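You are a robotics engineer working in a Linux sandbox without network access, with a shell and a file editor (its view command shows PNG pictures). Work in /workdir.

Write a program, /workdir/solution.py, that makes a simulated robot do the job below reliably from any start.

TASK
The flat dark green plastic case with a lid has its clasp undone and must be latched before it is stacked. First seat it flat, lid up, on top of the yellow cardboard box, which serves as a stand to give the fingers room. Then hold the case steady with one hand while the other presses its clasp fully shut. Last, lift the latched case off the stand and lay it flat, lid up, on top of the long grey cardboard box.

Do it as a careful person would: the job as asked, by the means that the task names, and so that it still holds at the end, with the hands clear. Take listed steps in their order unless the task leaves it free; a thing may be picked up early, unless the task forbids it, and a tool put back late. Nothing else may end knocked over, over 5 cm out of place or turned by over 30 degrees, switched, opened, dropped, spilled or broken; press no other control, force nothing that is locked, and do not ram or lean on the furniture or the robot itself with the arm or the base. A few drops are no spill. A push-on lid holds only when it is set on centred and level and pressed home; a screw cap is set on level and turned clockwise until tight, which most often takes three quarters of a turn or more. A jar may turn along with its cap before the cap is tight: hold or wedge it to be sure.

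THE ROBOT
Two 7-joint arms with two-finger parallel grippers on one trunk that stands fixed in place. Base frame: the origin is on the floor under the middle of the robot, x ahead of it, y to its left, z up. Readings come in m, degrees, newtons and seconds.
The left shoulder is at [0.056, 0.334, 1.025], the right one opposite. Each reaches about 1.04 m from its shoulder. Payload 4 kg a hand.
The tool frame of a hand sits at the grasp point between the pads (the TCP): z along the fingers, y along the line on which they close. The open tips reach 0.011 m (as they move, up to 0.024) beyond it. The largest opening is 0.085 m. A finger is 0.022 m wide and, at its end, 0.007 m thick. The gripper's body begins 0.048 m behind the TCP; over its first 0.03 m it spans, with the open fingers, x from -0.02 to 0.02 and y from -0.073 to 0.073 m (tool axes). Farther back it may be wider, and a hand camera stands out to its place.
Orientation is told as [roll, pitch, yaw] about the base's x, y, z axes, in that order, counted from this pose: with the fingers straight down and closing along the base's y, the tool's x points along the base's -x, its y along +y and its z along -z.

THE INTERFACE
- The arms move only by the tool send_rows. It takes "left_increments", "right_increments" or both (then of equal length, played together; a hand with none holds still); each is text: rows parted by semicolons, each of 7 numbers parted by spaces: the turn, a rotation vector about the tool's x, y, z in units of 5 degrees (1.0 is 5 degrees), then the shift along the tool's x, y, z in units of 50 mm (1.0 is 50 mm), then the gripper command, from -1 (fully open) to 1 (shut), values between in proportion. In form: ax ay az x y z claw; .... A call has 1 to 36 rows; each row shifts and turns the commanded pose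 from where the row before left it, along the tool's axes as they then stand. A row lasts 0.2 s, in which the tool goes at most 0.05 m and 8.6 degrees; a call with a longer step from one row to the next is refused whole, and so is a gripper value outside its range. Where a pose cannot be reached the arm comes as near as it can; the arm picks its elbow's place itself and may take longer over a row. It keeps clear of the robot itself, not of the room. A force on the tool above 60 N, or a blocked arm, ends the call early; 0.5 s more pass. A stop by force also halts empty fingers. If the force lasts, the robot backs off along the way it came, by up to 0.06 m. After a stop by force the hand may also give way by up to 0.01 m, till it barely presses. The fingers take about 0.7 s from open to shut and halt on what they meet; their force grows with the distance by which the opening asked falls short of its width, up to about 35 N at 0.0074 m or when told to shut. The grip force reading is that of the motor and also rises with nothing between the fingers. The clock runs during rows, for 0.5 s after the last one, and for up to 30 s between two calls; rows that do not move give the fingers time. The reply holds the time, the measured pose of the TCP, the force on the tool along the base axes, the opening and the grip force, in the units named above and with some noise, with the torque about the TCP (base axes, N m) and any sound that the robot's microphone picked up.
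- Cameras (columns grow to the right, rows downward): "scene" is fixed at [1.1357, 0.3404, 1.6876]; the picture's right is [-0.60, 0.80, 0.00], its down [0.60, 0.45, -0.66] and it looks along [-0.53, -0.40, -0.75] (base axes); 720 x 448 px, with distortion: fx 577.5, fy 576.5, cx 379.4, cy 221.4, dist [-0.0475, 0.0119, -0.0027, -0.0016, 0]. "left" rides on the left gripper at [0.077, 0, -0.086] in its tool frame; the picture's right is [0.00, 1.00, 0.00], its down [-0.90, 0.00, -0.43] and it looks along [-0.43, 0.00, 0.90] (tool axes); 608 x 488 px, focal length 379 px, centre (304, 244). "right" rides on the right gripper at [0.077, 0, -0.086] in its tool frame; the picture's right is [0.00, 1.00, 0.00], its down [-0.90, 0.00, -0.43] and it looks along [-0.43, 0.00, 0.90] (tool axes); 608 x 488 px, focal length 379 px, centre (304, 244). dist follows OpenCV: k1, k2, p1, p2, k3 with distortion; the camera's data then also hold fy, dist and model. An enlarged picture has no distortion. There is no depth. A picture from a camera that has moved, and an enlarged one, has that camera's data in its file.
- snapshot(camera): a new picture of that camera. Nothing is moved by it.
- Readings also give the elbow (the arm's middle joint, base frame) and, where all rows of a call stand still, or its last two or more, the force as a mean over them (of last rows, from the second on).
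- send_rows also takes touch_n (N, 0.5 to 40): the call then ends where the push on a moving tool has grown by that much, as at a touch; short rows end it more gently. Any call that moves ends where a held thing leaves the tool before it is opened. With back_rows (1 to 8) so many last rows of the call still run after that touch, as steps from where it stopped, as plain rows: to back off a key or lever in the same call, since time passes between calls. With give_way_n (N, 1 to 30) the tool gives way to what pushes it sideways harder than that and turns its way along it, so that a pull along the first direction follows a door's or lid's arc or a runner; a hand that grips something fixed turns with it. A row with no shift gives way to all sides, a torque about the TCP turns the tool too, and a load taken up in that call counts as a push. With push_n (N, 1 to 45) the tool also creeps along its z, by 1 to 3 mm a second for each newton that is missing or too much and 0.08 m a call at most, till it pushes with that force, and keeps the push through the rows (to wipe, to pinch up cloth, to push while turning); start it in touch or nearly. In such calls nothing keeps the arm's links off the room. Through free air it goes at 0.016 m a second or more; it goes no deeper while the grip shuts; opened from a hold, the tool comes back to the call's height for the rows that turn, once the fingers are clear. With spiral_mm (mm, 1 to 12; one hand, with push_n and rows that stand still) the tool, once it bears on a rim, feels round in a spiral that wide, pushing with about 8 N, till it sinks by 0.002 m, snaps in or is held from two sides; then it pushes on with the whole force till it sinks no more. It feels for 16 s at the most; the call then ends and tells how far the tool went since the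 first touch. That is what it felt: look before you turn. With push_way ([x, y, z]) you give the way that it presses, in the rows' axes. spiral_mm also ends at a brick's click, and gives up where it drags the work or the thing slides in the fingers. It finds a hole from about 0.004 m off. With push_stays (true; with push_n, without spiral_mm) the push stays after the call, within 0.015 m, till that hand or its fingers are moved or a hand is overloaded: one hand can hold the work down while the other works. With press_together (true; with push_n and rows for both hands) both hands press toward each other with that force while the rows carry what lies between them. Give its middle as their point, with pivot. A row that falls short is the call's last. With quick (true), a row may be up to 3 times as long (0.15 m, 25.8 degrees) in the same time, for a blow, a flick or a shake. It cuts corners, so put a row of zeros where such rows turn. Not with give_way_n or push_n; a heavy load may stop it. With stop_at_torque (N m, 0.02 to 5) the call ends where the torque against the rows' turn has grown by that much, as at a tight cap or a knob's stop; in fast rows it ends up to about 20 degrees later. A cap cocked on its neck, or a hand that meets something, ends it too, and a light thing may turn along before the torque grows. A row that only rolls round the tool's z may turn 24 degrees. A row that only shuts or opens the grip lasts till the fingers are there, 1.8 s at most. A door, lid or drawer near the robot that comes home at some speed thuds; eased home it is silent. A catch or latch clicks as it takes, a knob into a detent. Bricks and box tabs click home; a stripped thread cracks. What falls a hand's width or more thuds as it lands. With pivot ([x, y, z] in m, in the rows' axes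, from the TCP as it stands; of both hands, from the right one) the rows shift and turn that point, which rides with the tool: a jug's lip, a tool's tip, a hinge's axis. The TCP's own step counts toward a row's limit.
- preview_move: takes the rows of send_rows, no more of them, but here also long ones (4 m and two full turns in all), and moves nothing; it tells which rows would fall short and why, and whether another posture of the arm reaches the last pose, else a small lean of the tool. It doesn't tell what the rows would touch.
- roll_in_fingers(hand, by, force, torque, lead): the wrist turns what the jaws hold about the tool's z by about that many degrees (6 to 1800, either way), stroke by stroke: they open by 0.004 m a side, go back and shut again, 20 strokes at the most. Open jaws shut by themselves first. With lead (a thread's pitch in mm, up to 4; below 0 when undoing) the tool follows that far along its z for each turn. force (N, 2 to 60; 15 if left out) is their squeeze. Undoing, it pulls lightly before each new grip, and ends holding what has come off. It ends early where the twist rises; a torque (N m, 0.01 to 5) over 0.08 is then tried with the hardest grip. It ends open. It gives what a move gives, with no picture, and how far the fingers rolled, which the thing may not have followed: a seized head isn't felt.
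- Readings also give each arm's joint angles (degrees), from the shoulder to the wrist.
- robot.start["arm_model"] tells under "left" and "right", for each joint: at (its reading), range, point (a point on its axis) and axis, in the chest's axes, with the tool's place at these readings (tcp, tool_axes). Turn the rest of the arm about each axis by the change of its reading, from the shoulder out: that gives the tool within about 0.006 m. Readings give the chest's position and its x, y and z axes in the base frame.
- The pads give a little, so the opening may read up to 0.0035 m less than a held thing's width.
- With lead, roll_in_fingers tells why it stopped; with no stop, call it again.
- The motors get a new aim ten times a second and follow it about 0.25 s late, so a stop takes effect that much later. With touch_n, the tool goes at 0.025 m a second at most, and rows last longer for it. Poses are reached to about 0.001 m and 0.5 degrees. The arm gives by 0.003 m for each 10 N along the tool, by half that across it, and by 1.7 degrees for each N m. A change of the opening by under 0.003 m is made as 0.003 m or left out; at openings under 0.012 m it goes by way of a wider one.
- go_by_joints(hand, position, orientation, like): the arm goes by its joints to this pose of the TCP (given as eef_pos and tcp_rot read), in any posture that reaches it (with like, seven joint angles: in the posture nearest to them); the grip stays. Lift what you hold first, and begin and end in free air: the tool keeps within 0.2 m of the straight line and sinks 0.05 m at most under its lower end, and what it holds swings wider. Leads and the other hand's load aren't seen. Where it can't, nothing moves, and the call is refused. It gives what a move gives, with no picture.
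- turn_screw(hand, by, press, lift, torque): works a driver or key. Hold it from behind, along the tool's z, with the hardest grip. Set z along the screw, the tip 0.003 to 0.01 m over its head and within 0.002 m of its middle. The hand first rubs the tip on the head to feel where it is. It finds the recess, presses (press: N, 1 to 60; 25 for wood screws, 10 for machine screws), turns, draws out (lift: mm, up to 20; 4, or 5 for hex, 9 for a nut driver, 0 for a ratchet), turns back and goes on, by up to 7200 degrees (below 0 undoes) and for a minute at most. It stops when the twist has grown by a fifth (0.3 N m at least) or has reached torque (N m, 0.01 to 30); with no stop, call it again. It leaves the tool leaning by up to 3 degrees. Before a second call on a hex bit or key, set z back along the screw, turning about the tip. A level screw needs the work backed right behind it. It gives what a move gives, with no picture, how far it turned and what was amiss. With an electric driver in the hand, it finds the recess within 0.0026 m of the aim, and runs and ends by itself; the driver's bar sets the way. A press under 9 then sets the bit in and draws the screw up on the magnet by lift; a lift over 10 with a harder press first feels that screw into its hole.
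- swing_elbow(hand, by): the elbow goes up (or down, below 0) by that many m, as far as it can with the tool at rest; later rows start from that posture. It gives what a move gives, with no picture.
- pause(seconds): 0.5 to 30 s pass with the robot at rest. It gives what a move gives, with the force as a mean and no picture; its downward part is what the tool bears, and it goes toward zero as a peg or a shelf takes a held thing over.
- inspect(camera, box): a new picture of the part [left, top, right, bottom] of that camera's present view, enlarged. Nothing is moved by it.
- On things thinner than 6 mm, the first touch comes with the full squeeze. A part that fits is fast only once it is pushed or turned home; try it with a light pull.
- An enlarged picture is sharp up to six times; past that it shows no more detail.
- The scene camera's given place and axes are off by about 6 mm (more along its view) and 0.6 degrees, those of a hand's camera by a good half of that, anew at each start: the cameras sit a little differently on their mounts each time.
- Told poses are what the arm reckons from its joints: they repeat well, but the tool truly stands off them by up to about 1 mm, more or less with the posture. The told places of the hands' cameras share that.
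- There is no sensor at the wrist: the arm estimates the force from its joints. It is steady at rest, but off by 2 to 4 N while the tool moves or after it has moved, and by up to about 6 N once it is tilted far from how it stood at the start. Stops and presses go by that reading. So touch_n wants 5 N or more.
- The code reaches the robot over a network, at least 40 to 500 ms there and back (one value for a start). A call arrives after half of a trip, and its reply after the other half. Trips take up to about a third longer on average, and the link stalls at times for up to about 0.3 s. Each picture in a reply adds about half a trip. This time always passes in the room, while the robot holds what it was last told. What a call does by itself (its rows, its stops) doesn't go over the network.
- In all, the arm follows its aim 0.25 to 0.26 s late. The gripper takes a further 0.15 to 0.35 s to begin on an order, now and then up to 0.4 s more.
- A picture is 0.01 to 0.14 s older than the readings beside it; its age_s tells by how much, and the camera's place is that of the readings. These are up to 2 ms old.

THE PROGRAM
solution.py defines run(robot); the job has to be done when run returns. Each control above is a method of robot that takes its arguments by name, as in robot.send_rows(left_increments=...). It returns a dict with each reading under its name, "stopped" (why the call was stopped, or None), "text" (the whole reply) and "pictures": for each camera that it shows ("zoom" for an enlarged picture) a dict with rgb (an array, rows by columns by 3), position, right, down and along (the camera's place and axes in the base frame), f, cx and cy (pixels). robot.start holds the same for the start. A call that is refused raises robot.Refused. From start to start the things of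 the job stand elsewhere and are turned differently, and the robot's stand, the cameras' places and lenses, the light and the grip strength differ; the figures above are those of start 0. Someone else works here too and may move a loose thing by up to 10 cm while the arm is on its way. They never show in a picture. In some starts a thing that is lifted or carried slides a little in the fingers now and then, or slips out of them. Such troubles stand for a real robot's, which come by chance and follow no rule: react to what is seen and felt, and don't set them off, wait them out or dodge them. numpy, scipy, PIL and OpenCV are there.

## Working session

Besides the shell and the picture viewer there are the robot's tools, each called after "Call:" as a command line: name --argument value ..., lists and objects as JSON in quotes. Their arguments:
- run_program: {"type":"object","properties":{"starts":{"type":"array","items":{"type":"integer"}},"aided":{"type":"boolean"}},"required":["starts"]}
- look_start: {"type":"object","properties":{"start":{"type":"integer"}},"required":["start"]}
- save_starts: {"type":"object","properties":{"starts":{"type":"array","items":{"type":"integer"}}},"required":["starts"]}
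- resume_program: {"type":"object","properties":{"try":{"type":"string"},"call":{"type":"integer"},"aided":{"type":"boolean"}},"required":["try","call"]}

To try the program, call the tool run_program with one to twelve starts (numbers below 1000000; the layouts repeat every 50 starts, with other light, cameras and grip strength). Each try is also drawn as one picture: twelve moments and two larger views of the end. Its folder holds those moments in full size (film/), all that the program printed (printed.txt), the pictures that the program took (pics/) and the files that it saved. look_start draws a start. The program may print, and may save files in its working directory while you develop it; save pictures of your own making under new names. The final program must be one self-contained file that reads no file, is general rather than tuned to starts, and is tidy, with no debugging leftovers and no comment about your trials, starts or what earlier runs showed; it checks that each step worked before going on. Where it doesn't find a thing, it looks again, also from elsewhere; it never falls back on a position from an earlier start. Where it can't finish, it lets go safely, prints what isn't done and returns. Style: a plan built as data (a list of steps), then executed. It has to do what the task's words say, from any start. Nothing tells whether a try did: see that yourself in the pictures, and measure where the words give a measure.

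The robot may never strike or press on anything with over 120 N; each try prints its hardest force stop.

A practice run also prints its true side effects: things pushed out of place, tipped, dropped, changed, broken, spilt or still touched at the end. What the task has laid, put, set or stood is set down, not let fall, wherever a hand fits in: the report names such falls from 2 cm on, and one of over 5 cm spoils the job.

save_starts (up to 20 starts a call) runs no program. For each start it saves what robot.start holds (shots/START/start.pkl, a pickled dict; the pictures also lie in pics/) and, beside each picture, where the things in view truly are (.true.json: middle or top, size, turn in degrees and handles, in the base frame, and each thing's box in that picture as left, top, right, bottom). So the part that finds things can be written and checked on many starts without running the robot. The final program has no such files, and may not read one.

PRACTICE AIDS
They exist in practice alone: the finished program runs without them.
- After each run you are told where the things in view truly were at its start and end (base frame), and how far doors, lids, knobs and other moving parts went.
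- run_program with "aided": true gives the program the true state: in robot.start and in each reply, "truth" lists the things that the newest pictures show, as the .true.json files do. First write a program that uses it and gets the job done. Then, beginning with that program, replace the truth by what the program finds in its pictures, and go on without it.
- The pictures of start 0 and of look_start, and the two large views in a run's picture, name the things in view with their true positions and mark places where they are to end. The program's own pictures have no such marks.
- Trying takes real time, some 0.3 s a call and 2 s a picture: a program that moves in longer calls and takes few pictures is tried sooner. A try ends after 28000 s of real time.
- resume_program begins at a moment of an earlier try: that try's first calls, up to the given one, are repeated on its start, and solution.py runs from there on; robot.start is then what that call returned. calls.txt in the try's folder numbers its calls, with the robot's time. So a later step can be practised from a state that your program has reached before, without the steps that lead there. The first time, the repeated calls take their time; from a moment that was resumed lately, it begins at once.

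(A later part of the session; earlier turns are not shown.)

```bash
cd /workdir && ls -la . src dev && cat dev/build.sh && cat src/a_base.py src/b_motion.py
```

```text
.:
total 92
drwxr-xr-x   8 agent agent  4096 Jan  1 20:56 .
drwxr-xr-x  22 root  root   4096 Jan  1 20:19 ..
drwxr-xr-x   2 agent agent  4096 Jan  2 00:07 dev
drwxr-xr-x   2 agent agent  4096 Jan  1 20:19 pics
drwxr-xr-x 108 agent agent  4096 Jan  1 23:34 runs
drwxr-xr-x  32 agent agent  4096 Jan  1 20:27 shots
-rw-r--r--   1 agent agent 59246 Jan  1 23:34 solution.py
drwxr-xr-x   2 agent agent  4096 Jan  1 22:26 src
drwxr-xr-x   3 agent agent  4096 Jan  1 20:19 start0

dev:
total 17260
drwxr-xr-x 2 agent agent    4096 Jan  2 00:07 .
drwxr-xr-x 8 agent agent    4096 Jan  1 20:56 ..
-rw-r--r-- 1 agent agent 2484357 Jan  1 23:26 a.png
-rwxr-xr-x 1 agent agent     213 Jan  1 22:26 build.sh
-rw-r--r-- 1 agent agent    1306 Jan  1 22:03 data.py
-rw-r--r-- 1 agent agent     798 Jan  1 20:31 e1.py
-rw-r--r-- 1 agent agent    1358 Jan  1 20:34 e2.py
-rw-r--r-- 1 agent agent    1348 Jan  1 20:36 e3.py
-rw-r--r-- 1 agent agent    1788 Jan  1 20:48 e4.py
-rw-r--r-- 1 agent agent     696 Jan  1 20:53 e5.py
-rw-r--r-- 1 agent agent     802 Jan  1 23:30 exp_droop.py
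-rw-r--r-- 1 agent agent     161 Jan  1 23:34 fault_deaf.py
-rw-r--r-- 1 agent agent    1442 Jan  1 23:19 fault_move.py
-rw-r--r-- 1 agent agent    5174 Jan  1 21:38 j1.py
-rw-r--r-- 1 agent agent    1614 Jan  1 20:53 kin.py
-rw-r--r-- 1 agent agent    1936 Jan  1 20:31 lib0.py
-rw-r--r-- 1 agent agent    3763 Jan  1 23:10 log.py
-rw-r--r-- 1 agent agent 2791382 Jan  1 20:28 m0.png
-rw-r--r-- 1 agent agent 2674401 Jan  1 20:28 m12.png
-rw-r--r-- 1 agent agent 2735272 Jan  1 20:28 m18.png
-rw-r--r-- 1 agent agent 2722416 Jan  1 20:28 m24.png
-rw-r--r-- 1 agent agent 2723581 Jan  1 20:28 m6.png
-rw-r--r-- 1 agent agent     609 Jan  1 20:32 mont.py
-rw-r--r-- 1 agent agent    1059 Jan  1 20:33 proj.py
-rw-r--r-- 1 agent agent     662 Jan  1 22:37 r1.py
-rw-r--r-- 1 agent agent     603 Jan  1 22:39 r2.py
-rw-r--r-- 1 agent agent     753 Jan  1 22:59 r3.py
-rw-r--r-- 1 agent agent     837 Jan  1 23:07 r4.py
-rw-r--r-- 1 agent agent    1007 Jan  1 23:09 r5.py
-rw-r--r-- 1 agent agent     754 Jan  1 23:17 r6.py
-rw-r--r-- 1 agent agent     494 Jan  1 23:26 r7.py
-rw-r--r-- 1 agent agent    1094 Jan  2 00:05 r8.py
-rw-r--r-- 1 agent agent    1184 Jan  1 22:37 rv.py
-rw-r--r-- 1 agent agent    1290 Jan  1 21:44 s1.py
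-rw-r--r-- 1 agent agent    1270 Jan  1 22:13 s10.py
-rw-r--r-- 1 agent agent  447929 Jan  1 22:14 s11.pkl
-rw-r--r-- 1 agent agent    3098 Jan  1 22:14 s11.py
-rw-r--r-- 1 agent agent    1407 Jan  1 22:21 s12.py
-rw-r--r-- 1 agent agent    1032 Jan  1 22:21 s13.py
-rw-r--r-- 1 agent agent    2638 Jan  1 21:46 s2.py
-rw-r--r-- 1 agent agent   72388 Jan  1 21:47 s3.pkl
-rw-r--r-- 1 agent agent    2287 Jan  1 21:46 s3.py
-rw-r--r-- 1 agent agent     723 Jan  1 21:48 s4.py
-rw-r--r-- 1 agent agent    1726 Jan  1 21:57 s5.py
-rw-r--r-- 1 agent agent  272285 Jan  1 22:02 s6.pkl
-rw-r--r-- 1 agent agent    2894 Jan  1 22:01 s6.py
-rw-r--r-- 1 agent agent    1105 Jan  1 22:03 s7.py
-rw-r--r-- 1 agent agent  530508 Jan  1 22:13 s8.pkl
-rw-r--r-- 1 agent agent    1824 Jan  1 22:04 s8.py
-rw-r--r-- 1 agent agent     725 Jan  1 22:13 s9.py
-rw-r--r-- 1 agent agent    1014 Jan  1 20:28 summ.py
-rw-r--r-- 1 agent agent     669 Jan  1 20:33 t1.py
-rw-r--r-- 1 agent agent     807 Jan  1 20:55 t2.py
-rw-r--r-- 1 agent agent    1147 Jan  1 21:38 t3.py
-rw-r--r-- 1 agent agent     572 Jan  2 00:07 t4.py
-rw-r--r-- 1 agent agent     487 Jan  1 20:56 truths.py
-rw-r--r-- 1 agent agent    3373 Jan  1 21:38 v_truth.py
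-rw-r--r-- 1 agent agent    1608 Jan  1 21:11 x1.py
-rw-r--r-- 1 agent agent    1323 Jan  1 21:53 x2.py

src:
total 72
drwxr-xr-x 2 agent agent  4096 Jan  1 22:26 .
drwxr-xr-x 8 agent agent  4096 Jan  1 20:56 ..
-rw-r--r-- 1 agent agent  2334 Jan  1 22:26 a_base.py
-rw-r--r-- 1 agent agent  7452 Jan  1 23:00 b_motion.py
-rw-r--r-- 1 agent agent  7721 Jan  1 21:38 c_plan.py
-rw-r--r-- 1 agent agent  5290 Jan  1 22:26 d_view.py
-rw-r--r-- 1 agent agent 12424 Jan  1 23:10 e_find.py
-rw-r--r-- 1 agent agent  8067 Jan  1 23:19 f_sight.py
-rw-r--r-- 1 agent agent 12034 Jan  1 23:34 g_job.py
#!/bin/sh
cd /workdir
cat src/a_base.py src/b_motion.py src/c_plan.py src/d_view.py src/e_find.py src/f_sight.py src/g_job.py "$@" > solution.py
python -c "import solution" && wc -l solution.py
rm -rf __pycache__
"""Latch the green case on the yellow box, then stack it on the long grey box.

The case is wider than the jaws, so the right hand pinches it level, one finger
on the lid and one under an overhang. The left hand is the eye and the presser.
"""
from dataclasses import dataclass, replace

import cv2
import numpy as np
from scipy.optimize import least_squares
from scipy.spatial.transform import Rotation

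# ---------------------------------------------------------------- the things

BENCH_Z = 0.86
UP = np.array([0.0, 0.0, 1.0])
# Length along the thing's own x, along its y, and height. The case's x runs from clasp to hinge.
SIZES = {
    "case": (0.105, 0.170, 0.040),
    "yellow": (0.140, 0.090, 0.060),
    "grey": (0.190, 0.085, 0.062),
    "brown": (0.130, 0.080, 0.055),
    "tub": (0.120, 0.090, 0.070),
}
LABELS = {"case": "green case", "yellow": "yellow box", "grey": "grey box", "brown": "brown box"}
BOXES = ("yellow", "grey", "brown")
CLASP_PIVOT = np.array([-0.054, 0.0, 0.035])  # from the middle of the case's underside


class Trouble(Exception):
    """A step did not work."""


def turn_z(degrees):
    return Rotation.from_euler("z", degrees, degrees=True).as_matrix()


def turned(xy, degrees):
    """Points [..., 2] turned about the origin; the angles broadcast."""
    c, s = np.cos(np.radians(degrees)), np.sin(np.radians(degrees))
    xy = np.asarray(xy, float)
    return np.stack([c * xy[..., 0] - s * xy[..., 1], s * xy[..., 0] + c * xy[..., 1]], -1)


def wrap(degrees, period=360.0):
    return (degrees + period / 2) % period - period / 2


@dataclass(frozen=True)
class Thing:
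    """An upright block: its middle on the plan, its turn and the height of its underside."""
    name: str
    x: float
    y: float
    yaw: float
    foot: float = BENCH_Z

    @property
    def xy(self):
        return np.array([self.x, self.y])

    @property
    def half(self):
        return np.array(SIZES[self.name][:2]) / 2

    @property
    def top(self):
        return self.foot + SIZES[self.name][2]

    def to_base(self, points):
        return np.asarray(points) @ turn_z(self.yaw).T + [self.x, self.y, self.foot]

    def inside_by(self, xy):
        """How far points lie inside the thing's outline (below 0: outside)."""
        return (self.half - np.abs(turned(xy - self.xy, -self.yaw))).min(-1)


# ---------------------------------------------------------------- moving the hands

TOOL_DOWN = np.diag([-1.0, 1.0, -1.0])
CAMERA_MOUNT = np.array([0.077, 0.0, -0.086])
CAMERA_LEAN = 25.4
WIDE, ROOMY, SHUT = 0.085, 0.064, 0.0
SHOULDERS = {"left": np.array([0.056, 0.334, 1.025]), "right": np.array([0.056, -0.334, 1.025])}
WRIST_TO_TCP = 0.31
LEAST_SPAN = 0.31  # from shoulder to wrist
ELBOW_ROOM = 0.18  # between the right elbow and the left hand
POSTURES = {"left": [-25, 16, -5, 86, -60, 72, 95], "right": [5, 10, 6, 114, 9, -34, 82]}
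STILL = (np.zeros(3), np.zeros(3))


def tool_axes(roll, pitch, yaw):
    return Rotation.from_euler("xyz", [roll, pitch, yaw], degrees=True).as_matrix() @ TOOL_DOWN


def level_axes(heading):
    """Fingers level and one above the other, the camera on their left."""
    return tool_axes(90, 0, heading - 90)


def leaning_axes(heading, lean):
    """Fingers leaning forward from straight down, the camera on top."""
    return tool_axes(0, lean, 180 + heading)


def heading_of(axes):
    return np.degrees(np.arctan2(axes[1, 2], axes[0, 2]))


def wrist_span(hand, position, axes):
    return np.linalg.norm(position - WRIST_TO_TCP * axes[:, 2] - SHOULDERS[hand])


def angle_between(axes_a, axes_b):
    return np.degrees(Rotation.from_matrix(axes_a.T @ axes_b).magnitude())


def leg_rows(hand, position, axes, end, end_axes, speed):
    """Rows for one leg: straight, eased in and out, but bent so that the wrist stays clear of the shoulder."""
    turn = Rotation.from_matrix(axes.T @ end_axes).as_rotvec()

    def poses(shares):
        all_axes = axes @ Rotation.from_rotvec(shares[:, None] * turn).as_matrix()
        places = position + shares[:, None] * (end - position)
        arm = places - WRIST_TO_TCP * all_axes[:, :, 2] - SHOULDERS[hand]
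        span = np.linalg.norm(arm, axis=1)
        lack = np.maximum(0.0, min(LEAST_SPAN, span[0], span[-1]) - span)
        return places + lack[:, None] * arm * [1, 1, 0] / np.linalg.norm(arm[:, :2], axis=1, keepdims=True), all_axes

    fine = np.linspace(0, 1, 61)
    effort = np.maximum(np.linalg.norm(np.diff(poses(fine)[0], axis=0), axis=1) / (0.2 * speed),
                        np.degrees(np.linalg.norm(turn)) / 60 / min(7.5, 45 * speed)) + 1e-9
    lengths = np.ones(int(np.ceil(effort.sum() + 0.8 * (effort.sum() > 3))))
    if effort.sum() > 3:
        lengths[[0, -1]] = 0.6
    done = np.append(0, np.cumsum(lengths)) / lengths.sum()
    places, all_axes = poses(np.interp(done, np.append(0, np.cumsum(effort)) / effort.sum(), fine))
    return [(Rotation.from_matrix(a.T @ b).as_rotvec(degrees=True), a.T @ step)
            for a, b, step in zip(all_axes, all_axes[1:], np.diff(places, axis=0))]


class Hands:
    """Turns poses in the base frame into rows, and keeps the newest readings."""

    def __init__(self, robot):
        self.robot = robot
        self.reading = robot.start
        self.aim = {hand: self.pose(hand) for hand in ("left", "right")}
        self.asked_opening = {"left": WIDE, "right": WIDE}
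        self.heard = ""

    def pose(self, hand):
        return np.array(self.reading[hand + "_eef_pos"], float), tool_axes(*self.reading[hand + "_tcp_rot"])

    def opening(self, hand):
        return self.reading[hand + "_grip_width"]

    def force(self, hand):
        return np.array(self.reading[hand + "_contact_force"], float)

    def note(self, reply):
        self.reading = reply
        self.heard += " ".join(line for line in reply["text"].splitlines() if line.startswith("heard"))

    def send(self, rows, **options):
        """Plays each hand's rows of (turn in degrees, shift in m), in its tool's axes. True if none was cut short."""
        lines = {}
        for hand, steps in rows.items():
            claw = 1 - 2 * self.asked_opening[hand] / WIDE
            lines[hand] = [" ".join(f"{v:.5f}" for v in (*turn / 5, *shift / 0.05, claw)) for turn, shift in steps]
        for first in range(0, max(map(len, lines.values())), 36):
            texts = {hand + "_increments": "; ".join(text[first:first + 36]) for hand, text in lines.items()}
            self.note(self.robot.send_rows(**texts, **options))
            if self.reading["stopped"] or "out of reach" in self.reading["text"]:
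                self.aim.update({hand: self.pose(hand) for hand in rows})
                return False
        return True

    def move(self, hand, *places, axes=None, speed=0.2, rest=0, loaded=False, **options):
        """Goes from place to place, turning to the axes on the first leg. True if it was not cut short."""
        if hand == "right":
            self.make_room()
        rows = []
        for place in places:
            position, now = self.aim[hand]
            self.aim[hand] = (np.asarray(place, float), now if axes is None else axes)
            rows += leg_rows(hand, position, now, *self.aim[hand], speed)
        position, now = self.aim[hand]
        whole = self.send({hand: rows + [STILL] * rest}, **options)
        reached, reached_axes = self.pose(hand)
        if not loaded and (np.linalg.norm(reached - position) > 0.003 or angle_between(reached_axes, now) > 1.5):
            self.aim[hand] = (reached, reached_axes)
        return whole

    def make_room(self):
        """Draws the left hand away from the right elbow, which swings ahead as the right hand sinks."""
        position, axes = self.pose("left")
        ways = position - np.linspace(0, WRIST_TO_TCP, 9)[:, None] * axes[:, 2] - self.reading["right_elbow"]
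        way = min(ways, key=np.linalg.norm)
        if np.linalg.norm(way) < ELBOW_ROOM:
            level = way * [1, 1, 0] / np.linalg.norm(way[:2])
            self.move("left", position + (ELBOW_ROOM + 0.03 - np.linalg.norm(way)) * level)

    def take_posture(self, hand, position, axes):
        """Brings the arm, in free air, to this pose with its joints in the middle of their ranges."""
        turn = Rotation.from_matrix(axes @ TOOL_DOWN.T).as_euler("xyz", degrees=True)
        try:
            self.note(self.robot.go_by_joints(hand=hand, position=list(position), orientation=turn.tolist(),
                                              like=POSTURES[hand]))
            self.aim[hand] = self.pose(hand)
        except self.robot.Refused:
            self.move(hand, position, axes=axes)

    def shift_both(self, left, right, count=1):
        """Shifts both hands at once, in so many rows, and lets them settle."""
        rows = {}
        for hand, way in (("left", left), ("right", right)):
            position, axes = self.aim[hand]
            self.aim[hand] = (position + way, axes)
            rows[hand] = [(np.zeros(3), axes.T @ way / count)] * count + [STILL] * 2
        return self.send(rows)

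    def go(self, hand, *places, **options):
        """A move that has to arrive."""
        self.move(hand, *places, **options)
        if np.linalg.norm(self.pose(hand)[0] - places[-1]) > 0.003 and not self.reading["stopped"]:
            self.move(hand, places[-1], **options)
        short = np.linalg.norm(self.pose(hand)[0] - places[-1])
        if short > 0.005 or (options.get("axes") is not None and angle_between(self.pose(hand)[1], options["axes"]) > 3):
            raise Trouble(f"the {hand} hand stopped {short * 1000:.0f} mm short ({self.reading['stopped'] or 'out of reach'})")

    def set_opening(self, hand, opening):
        self.asked_opening[hand] = opening
        self.send({hand: [STILL] * 2})
```

```bash
cd /workdir && cat src/c_plan.py src/g_job.py
```

```text
# ---------------------------------------------------------------- where to grip, where to set down

# Outline of the level right hand on the plan: (rear, front, right, left) from the TCP.
# The rear ends include the way on which it comes in and goes out.
BACK_OFF = 0.085
FINGER = [(-0.10, 0.022, -0.011, 0.011), (-0.10, -0.005, -0.014, 0.014), (-0.18, -0.022, -0.020, 0.020)]
LINKS = [(-0.18, -0.025, -0.020, 0.020)]  # they would meet the case before the pads do
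BODY = [(-0.36, -0.095, -0.036, 0.036), (-0.25, -0.135, 0.0, 0.085), (-0.44, -0.260, -0.056, 0.056)]
FITTINGS = [(-0.20, -0.078, -0.056, 0.0), (-0.20, -0.077, 0.0, 0.100)]
CLASP_ZONE = (np.array([-0.066, 0.0]), np.array([0.014, 0.020]))
PRESS_ZONE = (np.array([-0.075, 0.0]), np.array([0.035, 0.030]))


def gap(xy_a, yaw_a, half_a, xy_b, yaw_b, half_b):
    """Clearance between rectangles, by separating axes (below 0: they overlap)."""
    c, s = np.abs(np.cos(np.radians(yaw_a - yaw_b))), np.abs(np.sin(np.radians(yaw_a - yaw_b)))
    best = -np.inf
    for yaw, own, other in ((yaw_a, half_a, half_b), (yaw_b, half_b, half_a)):
        d = np.abs(turned(xy_b - xy_a, -yaw))
        best = np.maximum(best, d[..., 0] - own[0] - c * other[0] - s * other[1])
        best = np.maximum(best, d[..., 1] - own[1] - s * other[0] - c * other[1])
    return best


def parts_gap(parts, tcp, heading, xy, yaw, half):
    """Least clearance between parts of the hand and one rectangle."""
    least = np.inf
    for rear, front, right, left in parts:
        middle = tcp + turned([(rear + front) / 2, (right + left) / 2], heading)
        least = np.minimum(least, gap(middle, heading, ((front - rear) / 2, (left - right) / 2), xy, yaw, half))
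    return least


def hand_gap(tcp, heading, z, boxes):
    """Least clearance between the level hand and the boxes."""
    least = np.full(np.shape(heading), np.inf)
    for box in boxes:
        parts = FINGER + BODY + (FITTINGS if z - box.top < 0.0195 else [])
        least = np.minimum(least, parts_gap(parts, tcp, heading, box.xy, box.yaw, box.half))
    return least


def reach_cost(tcp, heading):
    """0 where the level right hand is at ease, rising to 1 at the end of its reach."""
    cost = np.maximum(0.0, (np.abs(wrap(heading - 10)) - 45) / 25)
    for back in (WRIST_TO_TCP, WRIST_TO_TCP + BACK_OFF):
        wrist = tcp - turned([back, 0.0], heading) - SHOULDERS["right"][:2]
        span = np.hypot(np.linalg.norm(wrist, axis=-1), 0.06)
        cost = np.maximum(cost, np.maximum((span - 0.66) / 0.045, (0.33 - span) / 0.04))
    return cost


def pad_cover(grips):
    """The share of the pads that lies on the flat of the case."""
    case = Thing("case", 0.0, 0.0, 0.0)
    points = [(along, across) for along in np.linspace(-0.013, 0.021, 6) for across in (-0.009, 0.0, 0.009)]
    inside = np.array([case.inside_by(grips[..., :2] + turned(p, grips[..., 2])) for p in points])
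    return np.clip(inside / 0.008, 0, 1).mean(0)


def make_grips():
    """Pinches that suit the case alone: rows of TCP x, y and heading in the case's frame."""
    x, y, a = np.meshgrid(np.arange(-0.044, 0.0441, 0.004), np.arange(-0.078, 0.0781, 0.003),
                          np.arange(-180, 180, 7.5), indexing="ij")
    xy, a = np.stack([x.ravel(), y.ravel()], -1), a.ravel()
    case = Thing("case", 0.0, 0.0, 0.0)
    good = parts_gap(LINKS + BODY + FITTINGS, xy, a, case.xy, 0.0, case.half) > -0.0005
    good &= parts_gap(FINGER + BODY + FITTINGS, xy, a, CLASP_ZONE[0], 0.0, CLASP_ZONE[1]) > 0.002
    grips = np.column_stack([xy[good], a[good]])
    return grips[pad_cover(grips) > 0.66]


GRIPS = make_grips()


def carry_cost(grips):
    """The case's weight should hang straight ahead of the fingers, on well covered pads."""
    aside = np.abs(turned(grips[..., :2], -grips[..., 2])[..., 1])
    return (aside / 0.08) ** 2 + ((1 - pad_cover(grips)) / 0.25) ** 2


def twist_cost(grips):
    """Lever by which a press on the clasp, aimed toward the pinch, twists the case in the fingers."""
    lever = np.abs(grips[..., 1]) - 0.004 - 0.4 * (grips[..., 0] + 0.058)
    crowded = parts_gap(FINGER + BODY + FITTINGS, grips[..., :2], grips[..., 2], PRESS_ZONE[0], 0.0, PRESS_ZONE[1]) < 0
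    return (np.maximum(0.0, lever - 0.02) / 0.03) ** 2 + ((1 - pad_cover(grips)) / 0.25) ** 2 + 100 * crowded


def shortfall(value, wanted, least):
    """0 from the wanted value up, rising steeply, and prohibitive under the least one."""
    return 4 * (np.maximum(0.0, wanted - value) / (wanted - least)) ** 2 + 100 * (value < least)


def hand_cost(case_xy, case_yaw, z, grips, boxes):
    """Cost of having the hand at these pinches of a case that lies so; all broadcast."""
    tcp, heading = case_xy + turned(grips[..., :2], case_yaw), case_yaw + grips[..., 2]
    heading = np.broadcast_to(heading, tcp.shape[:-1])
    reach = reach_cost(tcp, heading)
    return shortfall(hand_gap(tcp, heading, z, boxes), 0.011, 0.002) + 2 * reach ** 2 + 100 * (reach > 1)


def spots_on(box, step):
    """Places for the case's middle on a box, with the cost of lying off its middle."""
    x, y = np.meshgrid(np.arange(-0.08, 0.0801, step), np.arange(-0.032, 0.0321, step))
    offset = np.stack([x.ravel(), y.ravel()], -1)
    xy = box.xy + turned(offset, box.yaw)
    margin = box.inside_by(xy)
    cost = shortfall(margin, 0.036, 0.014) + (np.linalg.norm(offset, axis=-1) / 0.05) ** 2
    return xy[margin >= 0.014], cost[margin >= 0.014]


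def rest_costs(box, others, grip, yaws, step):
    """Every way to set the case, held so, on a box: middles, turns and costs."""
    spots, spot_cost = spots_on(box, step)
    xy, yaw = np.repeat(spots, len(yaws), axis=0), np.tile(yaws, len(spots))
    cost = np.repeat(spot_cost, len(yaws)) + hand_cost(xy, yaw, box.top + 0.02, grip, [box] + others)
    for other in others:
        cost += shortfall(gap(xy, yaw, np.array(SIZES["case"][:2]) / 2, other.xy, other.yaw, other.half), 0.015, 0.003)
    return xy, yaw, cost


def press_cost(case_yaw):
    """The left hand presses best where the clasp faces it."""
    return (np.maximum(0.0, np.abs(wrap(case_yaw + 35)) - 35) / 15) ** 2


def choose_rest(box, others, grip, to_latch, yaws=None):
    """Best place on the box for the held case; if it is to be latched there, one that allows a firm hold."""
    if yaws is None:
        yaws = np.arange(-70.0, 81.0, 5.0) - grip[2]
    xy, yaw, cost = rest_costs(box, others, grip, np.asarray(yaws, float), 0.004)
    if to_latch:
        cost = cost + press_cost(yaw)
        keep = np.argsort(cost)[:600]
        xy, yaw, cost = xy[keep], yaw[keep], cost[keep]
        holds = GRIPS[(GRIPS[:, 1] < 0) & (GRIPS[:, 2] % 15 == 0) & (np.abs(GRIPS[:, 2] - 55) < 56)]
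        holds = holds[twist_cost(holds) < 2.5]
        hold_cost = hand_cost(xy[:, None], yaw[:, None], box.top + 0.02, holds[None], [box] + others)
        cost = cost + (hold_cost + twist_cost(holds)).min(1)
    i = np.argmin(cost)
    return Thing("case", *xy[i], wrap(yaw[i]), box.top), cost[i]


def choose_grip(case, boxes, own_cost, bound_for=None):
    """Best pinch of the case as it lies; with bound_for, one with which it can be set on that box."""
    cost = hand_cost(case.xy, case.yaw, case.foot + 0.02, GRIPS, boxes) + own_cost(GRIPS)
    if bound_for is None:
        return GRIPS[np.argmin(cost)], cost.min()
    others = [box for box in boxes if box.name != bound_for.name]
    options = []
    for angle in np.unique(GRIPS[cost < cost.min() + 3, 2]):
        i = np.argmin(np.where(GRIPS[:, 2] == angle, cost, np.inf))
        options.append((cost[i] + choose_rest(bound_for, others, GRIPS[i], bound_for.name == "yellow")[1], cost[i], i))
    _, own, i = min(options)
    return GRIPS[i], own

# ---------------------------------------------------------------- the job

READY = (np.array([0.70, -0.30, 1.26]), level_axes(5))
TRANSIT_Z, CARRY_Z = 1.05, 1.005
FINGERTIP = np.array([0.009, 0.0, 0.024])  # the edge of the shut fingers that presses, in the tool's frame
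PRESS_STEP = np.array([0.002, -0.001, 0.0])  # in the case's frame
PRESS_FORCES = (22.0, 32.0, 42.0)
EMPTY = 0.02  # shut further than this, the fingers hold nothing
FEASIBLE = 50.0  # plans that cost more break a hard limit


def pinch_pose(case, grip):
    return case.to_base([grip[0], grip[1], SIZES["case"][2] / 2]), level_axes(case.yaw + grip[2])


class Job:
    def __init__(self, robot):
        self.hands = Hands(robot)
        self.sight = Sight(robot, self.hands)
        self.things = self.sight.things
        self.grip = None  # where the right hand holds the case, while it does
        self.pressed_home = False

    # ---- the steps

    def survey(self):
        """Finds the case and the boxes, and calibrates the camera on them."""
        self.hands.take_posture("left", *eye_pose(STRETCHES[0]))
        for xy in STRETCHES:
            view = self.sight.view_of(xy)
            if "case" not in self.things:
                self.sight.spot_lying_case(view)
            self.sight.spot_boxes(view)
        for name in ("case", "yellow", "grey"):
            if name not in self.things:
                self.sight.search(name)
        self.sight.calibrate()
        self.hands.take_posture("right", *READY)

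    def move_case(self, onto):
        """Carries the case onto a box and makes sure that it lies there by itself."""
        if self.grip is None:
            self.take(carry_cost, onto)
        self.put(onto)
        if not self.case_lies_on(onto):
            raise Trouble(f"the case does not lie well on the {LABELS[onto]}")

    def latch(self, stand):
        """Holds the case on its stand with the right hand while the left presses the clasp shut."""
        if not self.case_lies_on(stand) or choose_grip(self.things["case"], self.sight.obstacles, twist_cost)[1] > FEASIBLE:
            self.move_case(stand)
        self.take(twist_cost)
        for limit in PRESS_FORCES:
            self.pressed_home |= self.press_clasp(limit)
            if not clasp_sticks_out(self.look_at_held_case(), self.things["case"]) and self.pressed_home:
                break
        else:
            raise Trouble("the clasp did not take")
        self.hands.asked_opening["left"] = WIDE
        self.sight.view_of(self.things["case"].xy)
        self.let_go()

    # ---- looking

    def look_at_lying_case(self):
        self.sight.spot_boxes(self.sight.search("case"))
        return self.things["case"]

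    def case_lies_on(self, name):
        case, box = self.look_at_lying_case(), self.things[name]
        return abs(case.foot - box.top) < 0.003 and box.inside_by(case.xy) > 0.008

    def follow_held_case(self):
        """Moves the case's known pose along with the hand."""
        if self.hands.opening("right") < EMPTY:
            self.grip = None
            raise Trouble("the case has left the fingers")
        position, axes = self.hands.pose("right")
        yaw = wrap(heading_of(axes) - self.grip[2])
        self.things["case"] = Thing("case", *(position[:2] - turned(self.grip[:2], yaw)), yaw, position[2] - SIZES["case"][2] / 2)

    def look_at_held_case(self):
        """Sees how the case now lies in the fingers. Returns the view."""
        self.follow_held_case()
        view = self.sight.view()
        if self.sight.spot(view, "case", self.things["case"].foot) == SEEN:
            case, (position, axes) = self.things["case"], self.hands.pose("right")
            self.grip = np.array([*turned(position[:2] - case.xy, -case.yaw), wrap(heading_of(axes) - case.yaw)])
        return view

    def changed_since(self, before):
        """True if a thing near the case stands elsewhere than it did."""
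        return any(name not in before or has_moved(thing, before[name], 0.006 if name == "case" else 0.012, 3 if name == "case" else 6)
                   for name, thing in self.things.items() if name != "tub")

    # ---- taking and putting

    def take(self, own_cost, bound_for=None):
        """Pinches the case where it overhangs its box."""
        hands = self.hands
        hands.asked_opening["right"] = ROOMY
        self.look_at_lying_case()
        for _ in range(4):
            before = dict(self.things)
            if self.sight.support_of(before["case"]) is None:
                raise Trouble("the case does not lie on a box, so no finger fits under it")
            grip, cost = choose_grip(before["case"], self.sight.obstacles, own_cost, self.things.get(bound_for))
            if cost > FEASIBLE:
                raise Trouble("there is no room for the fingers at the case")
            position, axes = pinch_pose(before["case"], grip)
            outside = position - BACK_OFF * axes[:, 2] + 0.002 * UP
            for z in (TRANSIT_Z, outside[2]):
                hands.go("right", [*outside[:2], z], axes=axes, speed=0.2 if z == TRANSIT_Z else 0.1)
                self.look_at_lying_case()
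                if self.changed_since(before):
                    hands.go("right", [*outside[:2], TRANSIT_Z])
                    break
            else:
                break
        else:
            raise Trouble("the things do not stay in place")
        position, axes = pinch_pose(self.things["case"], grip)
        hands.go("right", position - 0.06 * axes[:, 2] + 0.002 * UP, axes=axes, speed=0.05)
        hands.go("right", position + 0.002 * UP, touch_n=8)
        hands.go("right", position)
        hands.set_opening("right", SHUT)
        self.grip = grip
        self.look_at_held_case()
        if hands.opening("right") > 0.043 or pad_cover(self.grip) < 0.45:
            self.let_go()
            raise Trouble("the fingers did not close flat on the case")

    def lift(self):
        """Raises the held case till it clears the boxes, further if it droops and so spreads the fingers. Returns the height."""
        hands = self.hands
        height = CARRY_Z + np.clip(6 * (hands.opening("right") - SIZES["case"][2]), 0.0, 0.05)
        if hands.aim["right"][0][2] < height - 0.005:
            hands.go("right", [*hands.aim["right"][0][:2], height], speed=0.05)
        return height

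    def put(self, name):
        """Carries the held case over a box, sets it down by touch and lets go."""
        hands = self.hands
        self.lift()
        lifted, lifted_axes = hands.aim["right"]
        self.sight.spot_boxes(self.look_at_held_case())
        self.sight.spot_boxes(self.sight.search(name))
        for _ in range(4):
            box, grip = self.things[name], self.grip
            rest, cost = choose_rest(box, [other for other in self.sight.obstacles if other is not box], grip, name == "yellow")
            if cost > FEASIBLE:
                raise Trouble(f"there is no room for the hand at the {LABELS[name]}")
            position, axes = pinch_pose(rest, grip)
            hands.go("right", [*position[:2], self.lift()], axes=axes, speed=0.12)
            before = dict(self.things, case=rest)
            if self.sight.spot_boxes(self.look_at_held_case())[name] != SEEN:
                hands.go("right", lifted, axes=lifted_axes, speed=0.12)
                self.follow_held_case()
                self.sight.search(name)
            elif not self.changed_since(before):
                break
        else:
            raise Trouble("the things do not stay in place")
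        hands.go("right", position + 0.022 * UP, speed=0.05)
        hands.move("right", position - 0.007 * UP, touch_n=5, speed=0.015)
        if hands.pose("right")[0][2] > position[2] + 0.003:
            hands.move("right", position - 0.007 * UP, touch_n=10, speed=0.015)
        felt = abs(hands.pose("right")[0][2] - position[2]) < 0.005
        if felt:
            hands.move("right", position)
        if not felt or self.sight.spot(self.look_at_held_case(), name) == LOST or self.things[name].inside_by(self.things["case"].xy) < 0.010:
            raise Trouble(f"the case did not come to rest on the {LABELS[name]}")
        self.let_go()

    def let_go(self):
        """Opens the right hand and draws it out and up."""
        hands = self.hands
        self.grip = None
        hands.set_opening("right", ROOMY)
        position, axes = hands.aim["right"]
        outside = position - BACK_OFF * axes[:, 2]
        hands.move("right", outside, speed=0.06)
        hands.move("right", [*outside[:2], max(TRANSIT_Z, outside[2])])

    # ---- the clasp

    def press_clasp(self, limit):
        """Folds the clasp down and presses it, the holding hand pressing back, till it clicks or the force is reached.

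        True if it clicked, or bore more force than any catch takes.
        """
        hands = self.hands

        def tip_at(out, up):
            return self.things["case"].to_base(CLASP_PIVOT + [-out, 0.002, up]) - axes @ FINGERTIP

        for lean in (32, 38, 44, 50):
            axes = leaning_axes(self.things["case"].yaw, lean)
            if wrist_span("left", tip_at(0.013, 0.07), axes) < 0.70:
                break
        hands.go("left", tip_at(0.04, 0.10), axes=axes)
        self.look_at_held_case()
        hands.set_opening("left", SHUT)
        hands.heard = ""
        hands.go("left", tip_at(0.013, 0.014), speed=0.08)
        hands.move("left", tip_at(0.013, -0.008), tip_at(0.012, -0.013), tip_at(0.010, -0.017), speed=0.02, loaded=True, rest=2)
        step, idle = turn_z(self.things["case"].yaw) @ PRESS_STEP, hands.force("left")
        count, force = 0, 0.0
        while "click" not in hands.heard and force < limit and count < 8 + limit / 2:
            count += 1
            if not hands.shift_both(step, -step):
                break
            force = (idle - hands.force("left")) @ step / np.linalg.norm(step)
        hands.shift_both(-count * step, count * step, 4)
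        hands.move("left", tip_at(0.03, -0.01), tip_at(0.04, 0.10), speed=0.08)
        return "click" in hands.heard or force >= PRESS_FORCES[-1]

    # ---- after trouble

    def regroup(self):
        """Brings the hands to where a step can begin afresh. A carried case stays in the fingers."""
        hands = self.hands
        hands.asked_opening["left"] = WIDE
        position = hands.pose("left")[0]
        hands.move("left", [*position[:2], max(position[2], 1.15)], speed=0.1)
        hands.take_posture("left", *eye_pose(STRETCHES[0]))
        if self.grip is None or hands.opening("right") < EMPTY:
            self.let_go()
            hands.move("right", [*hands.pose("right")[0][:2], 1.15])
            hands.take_posture("right", *READY)

    def give_up(self):
        """Leaves a held case on whichever box takes it, or else on what lies under it."""
        for name in BOXES:
            if self.grip is not None and name in self.things:
                try:
                    self.put(name)
                except Trouble:
                    self.regroup()
        if self.grip is not None:
            self.hands.move("right", [*self.hands.pose("right")[0][:2], BENCH_Z], touch_n=5)
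            self.let_go()


PLAN = [
    ("find the case and the boxes", Job.survey, ()),
    ("seat the case on the yellow box", Job.move_case, ("yellow",)),
    ("latch the clasp", Job.latch, ("yellow",)),
    ("lay the case on the grey box", Job.move_case, ("grey",)),
]
ATTEMPTS = 4


def run(robot):
    job = Job(robot)
    for number, (aim, step, arguments) in enumerate(PLAN):
        for _ in range(ATTEMPTS):
            try:
                step(job, *arguments)
                break
            except (Trouble, robot.Refused) as trouble:
                print(f"Trying to {aim}: {trouble}.")
                job.regroup()
        else:
            job.give_up()
            print("Not done: " + "; ".join(aim for aim, _, _ in PLAN[number:]) + ".")
            return
    print("Done: the latched case lies on the grey box.")
```

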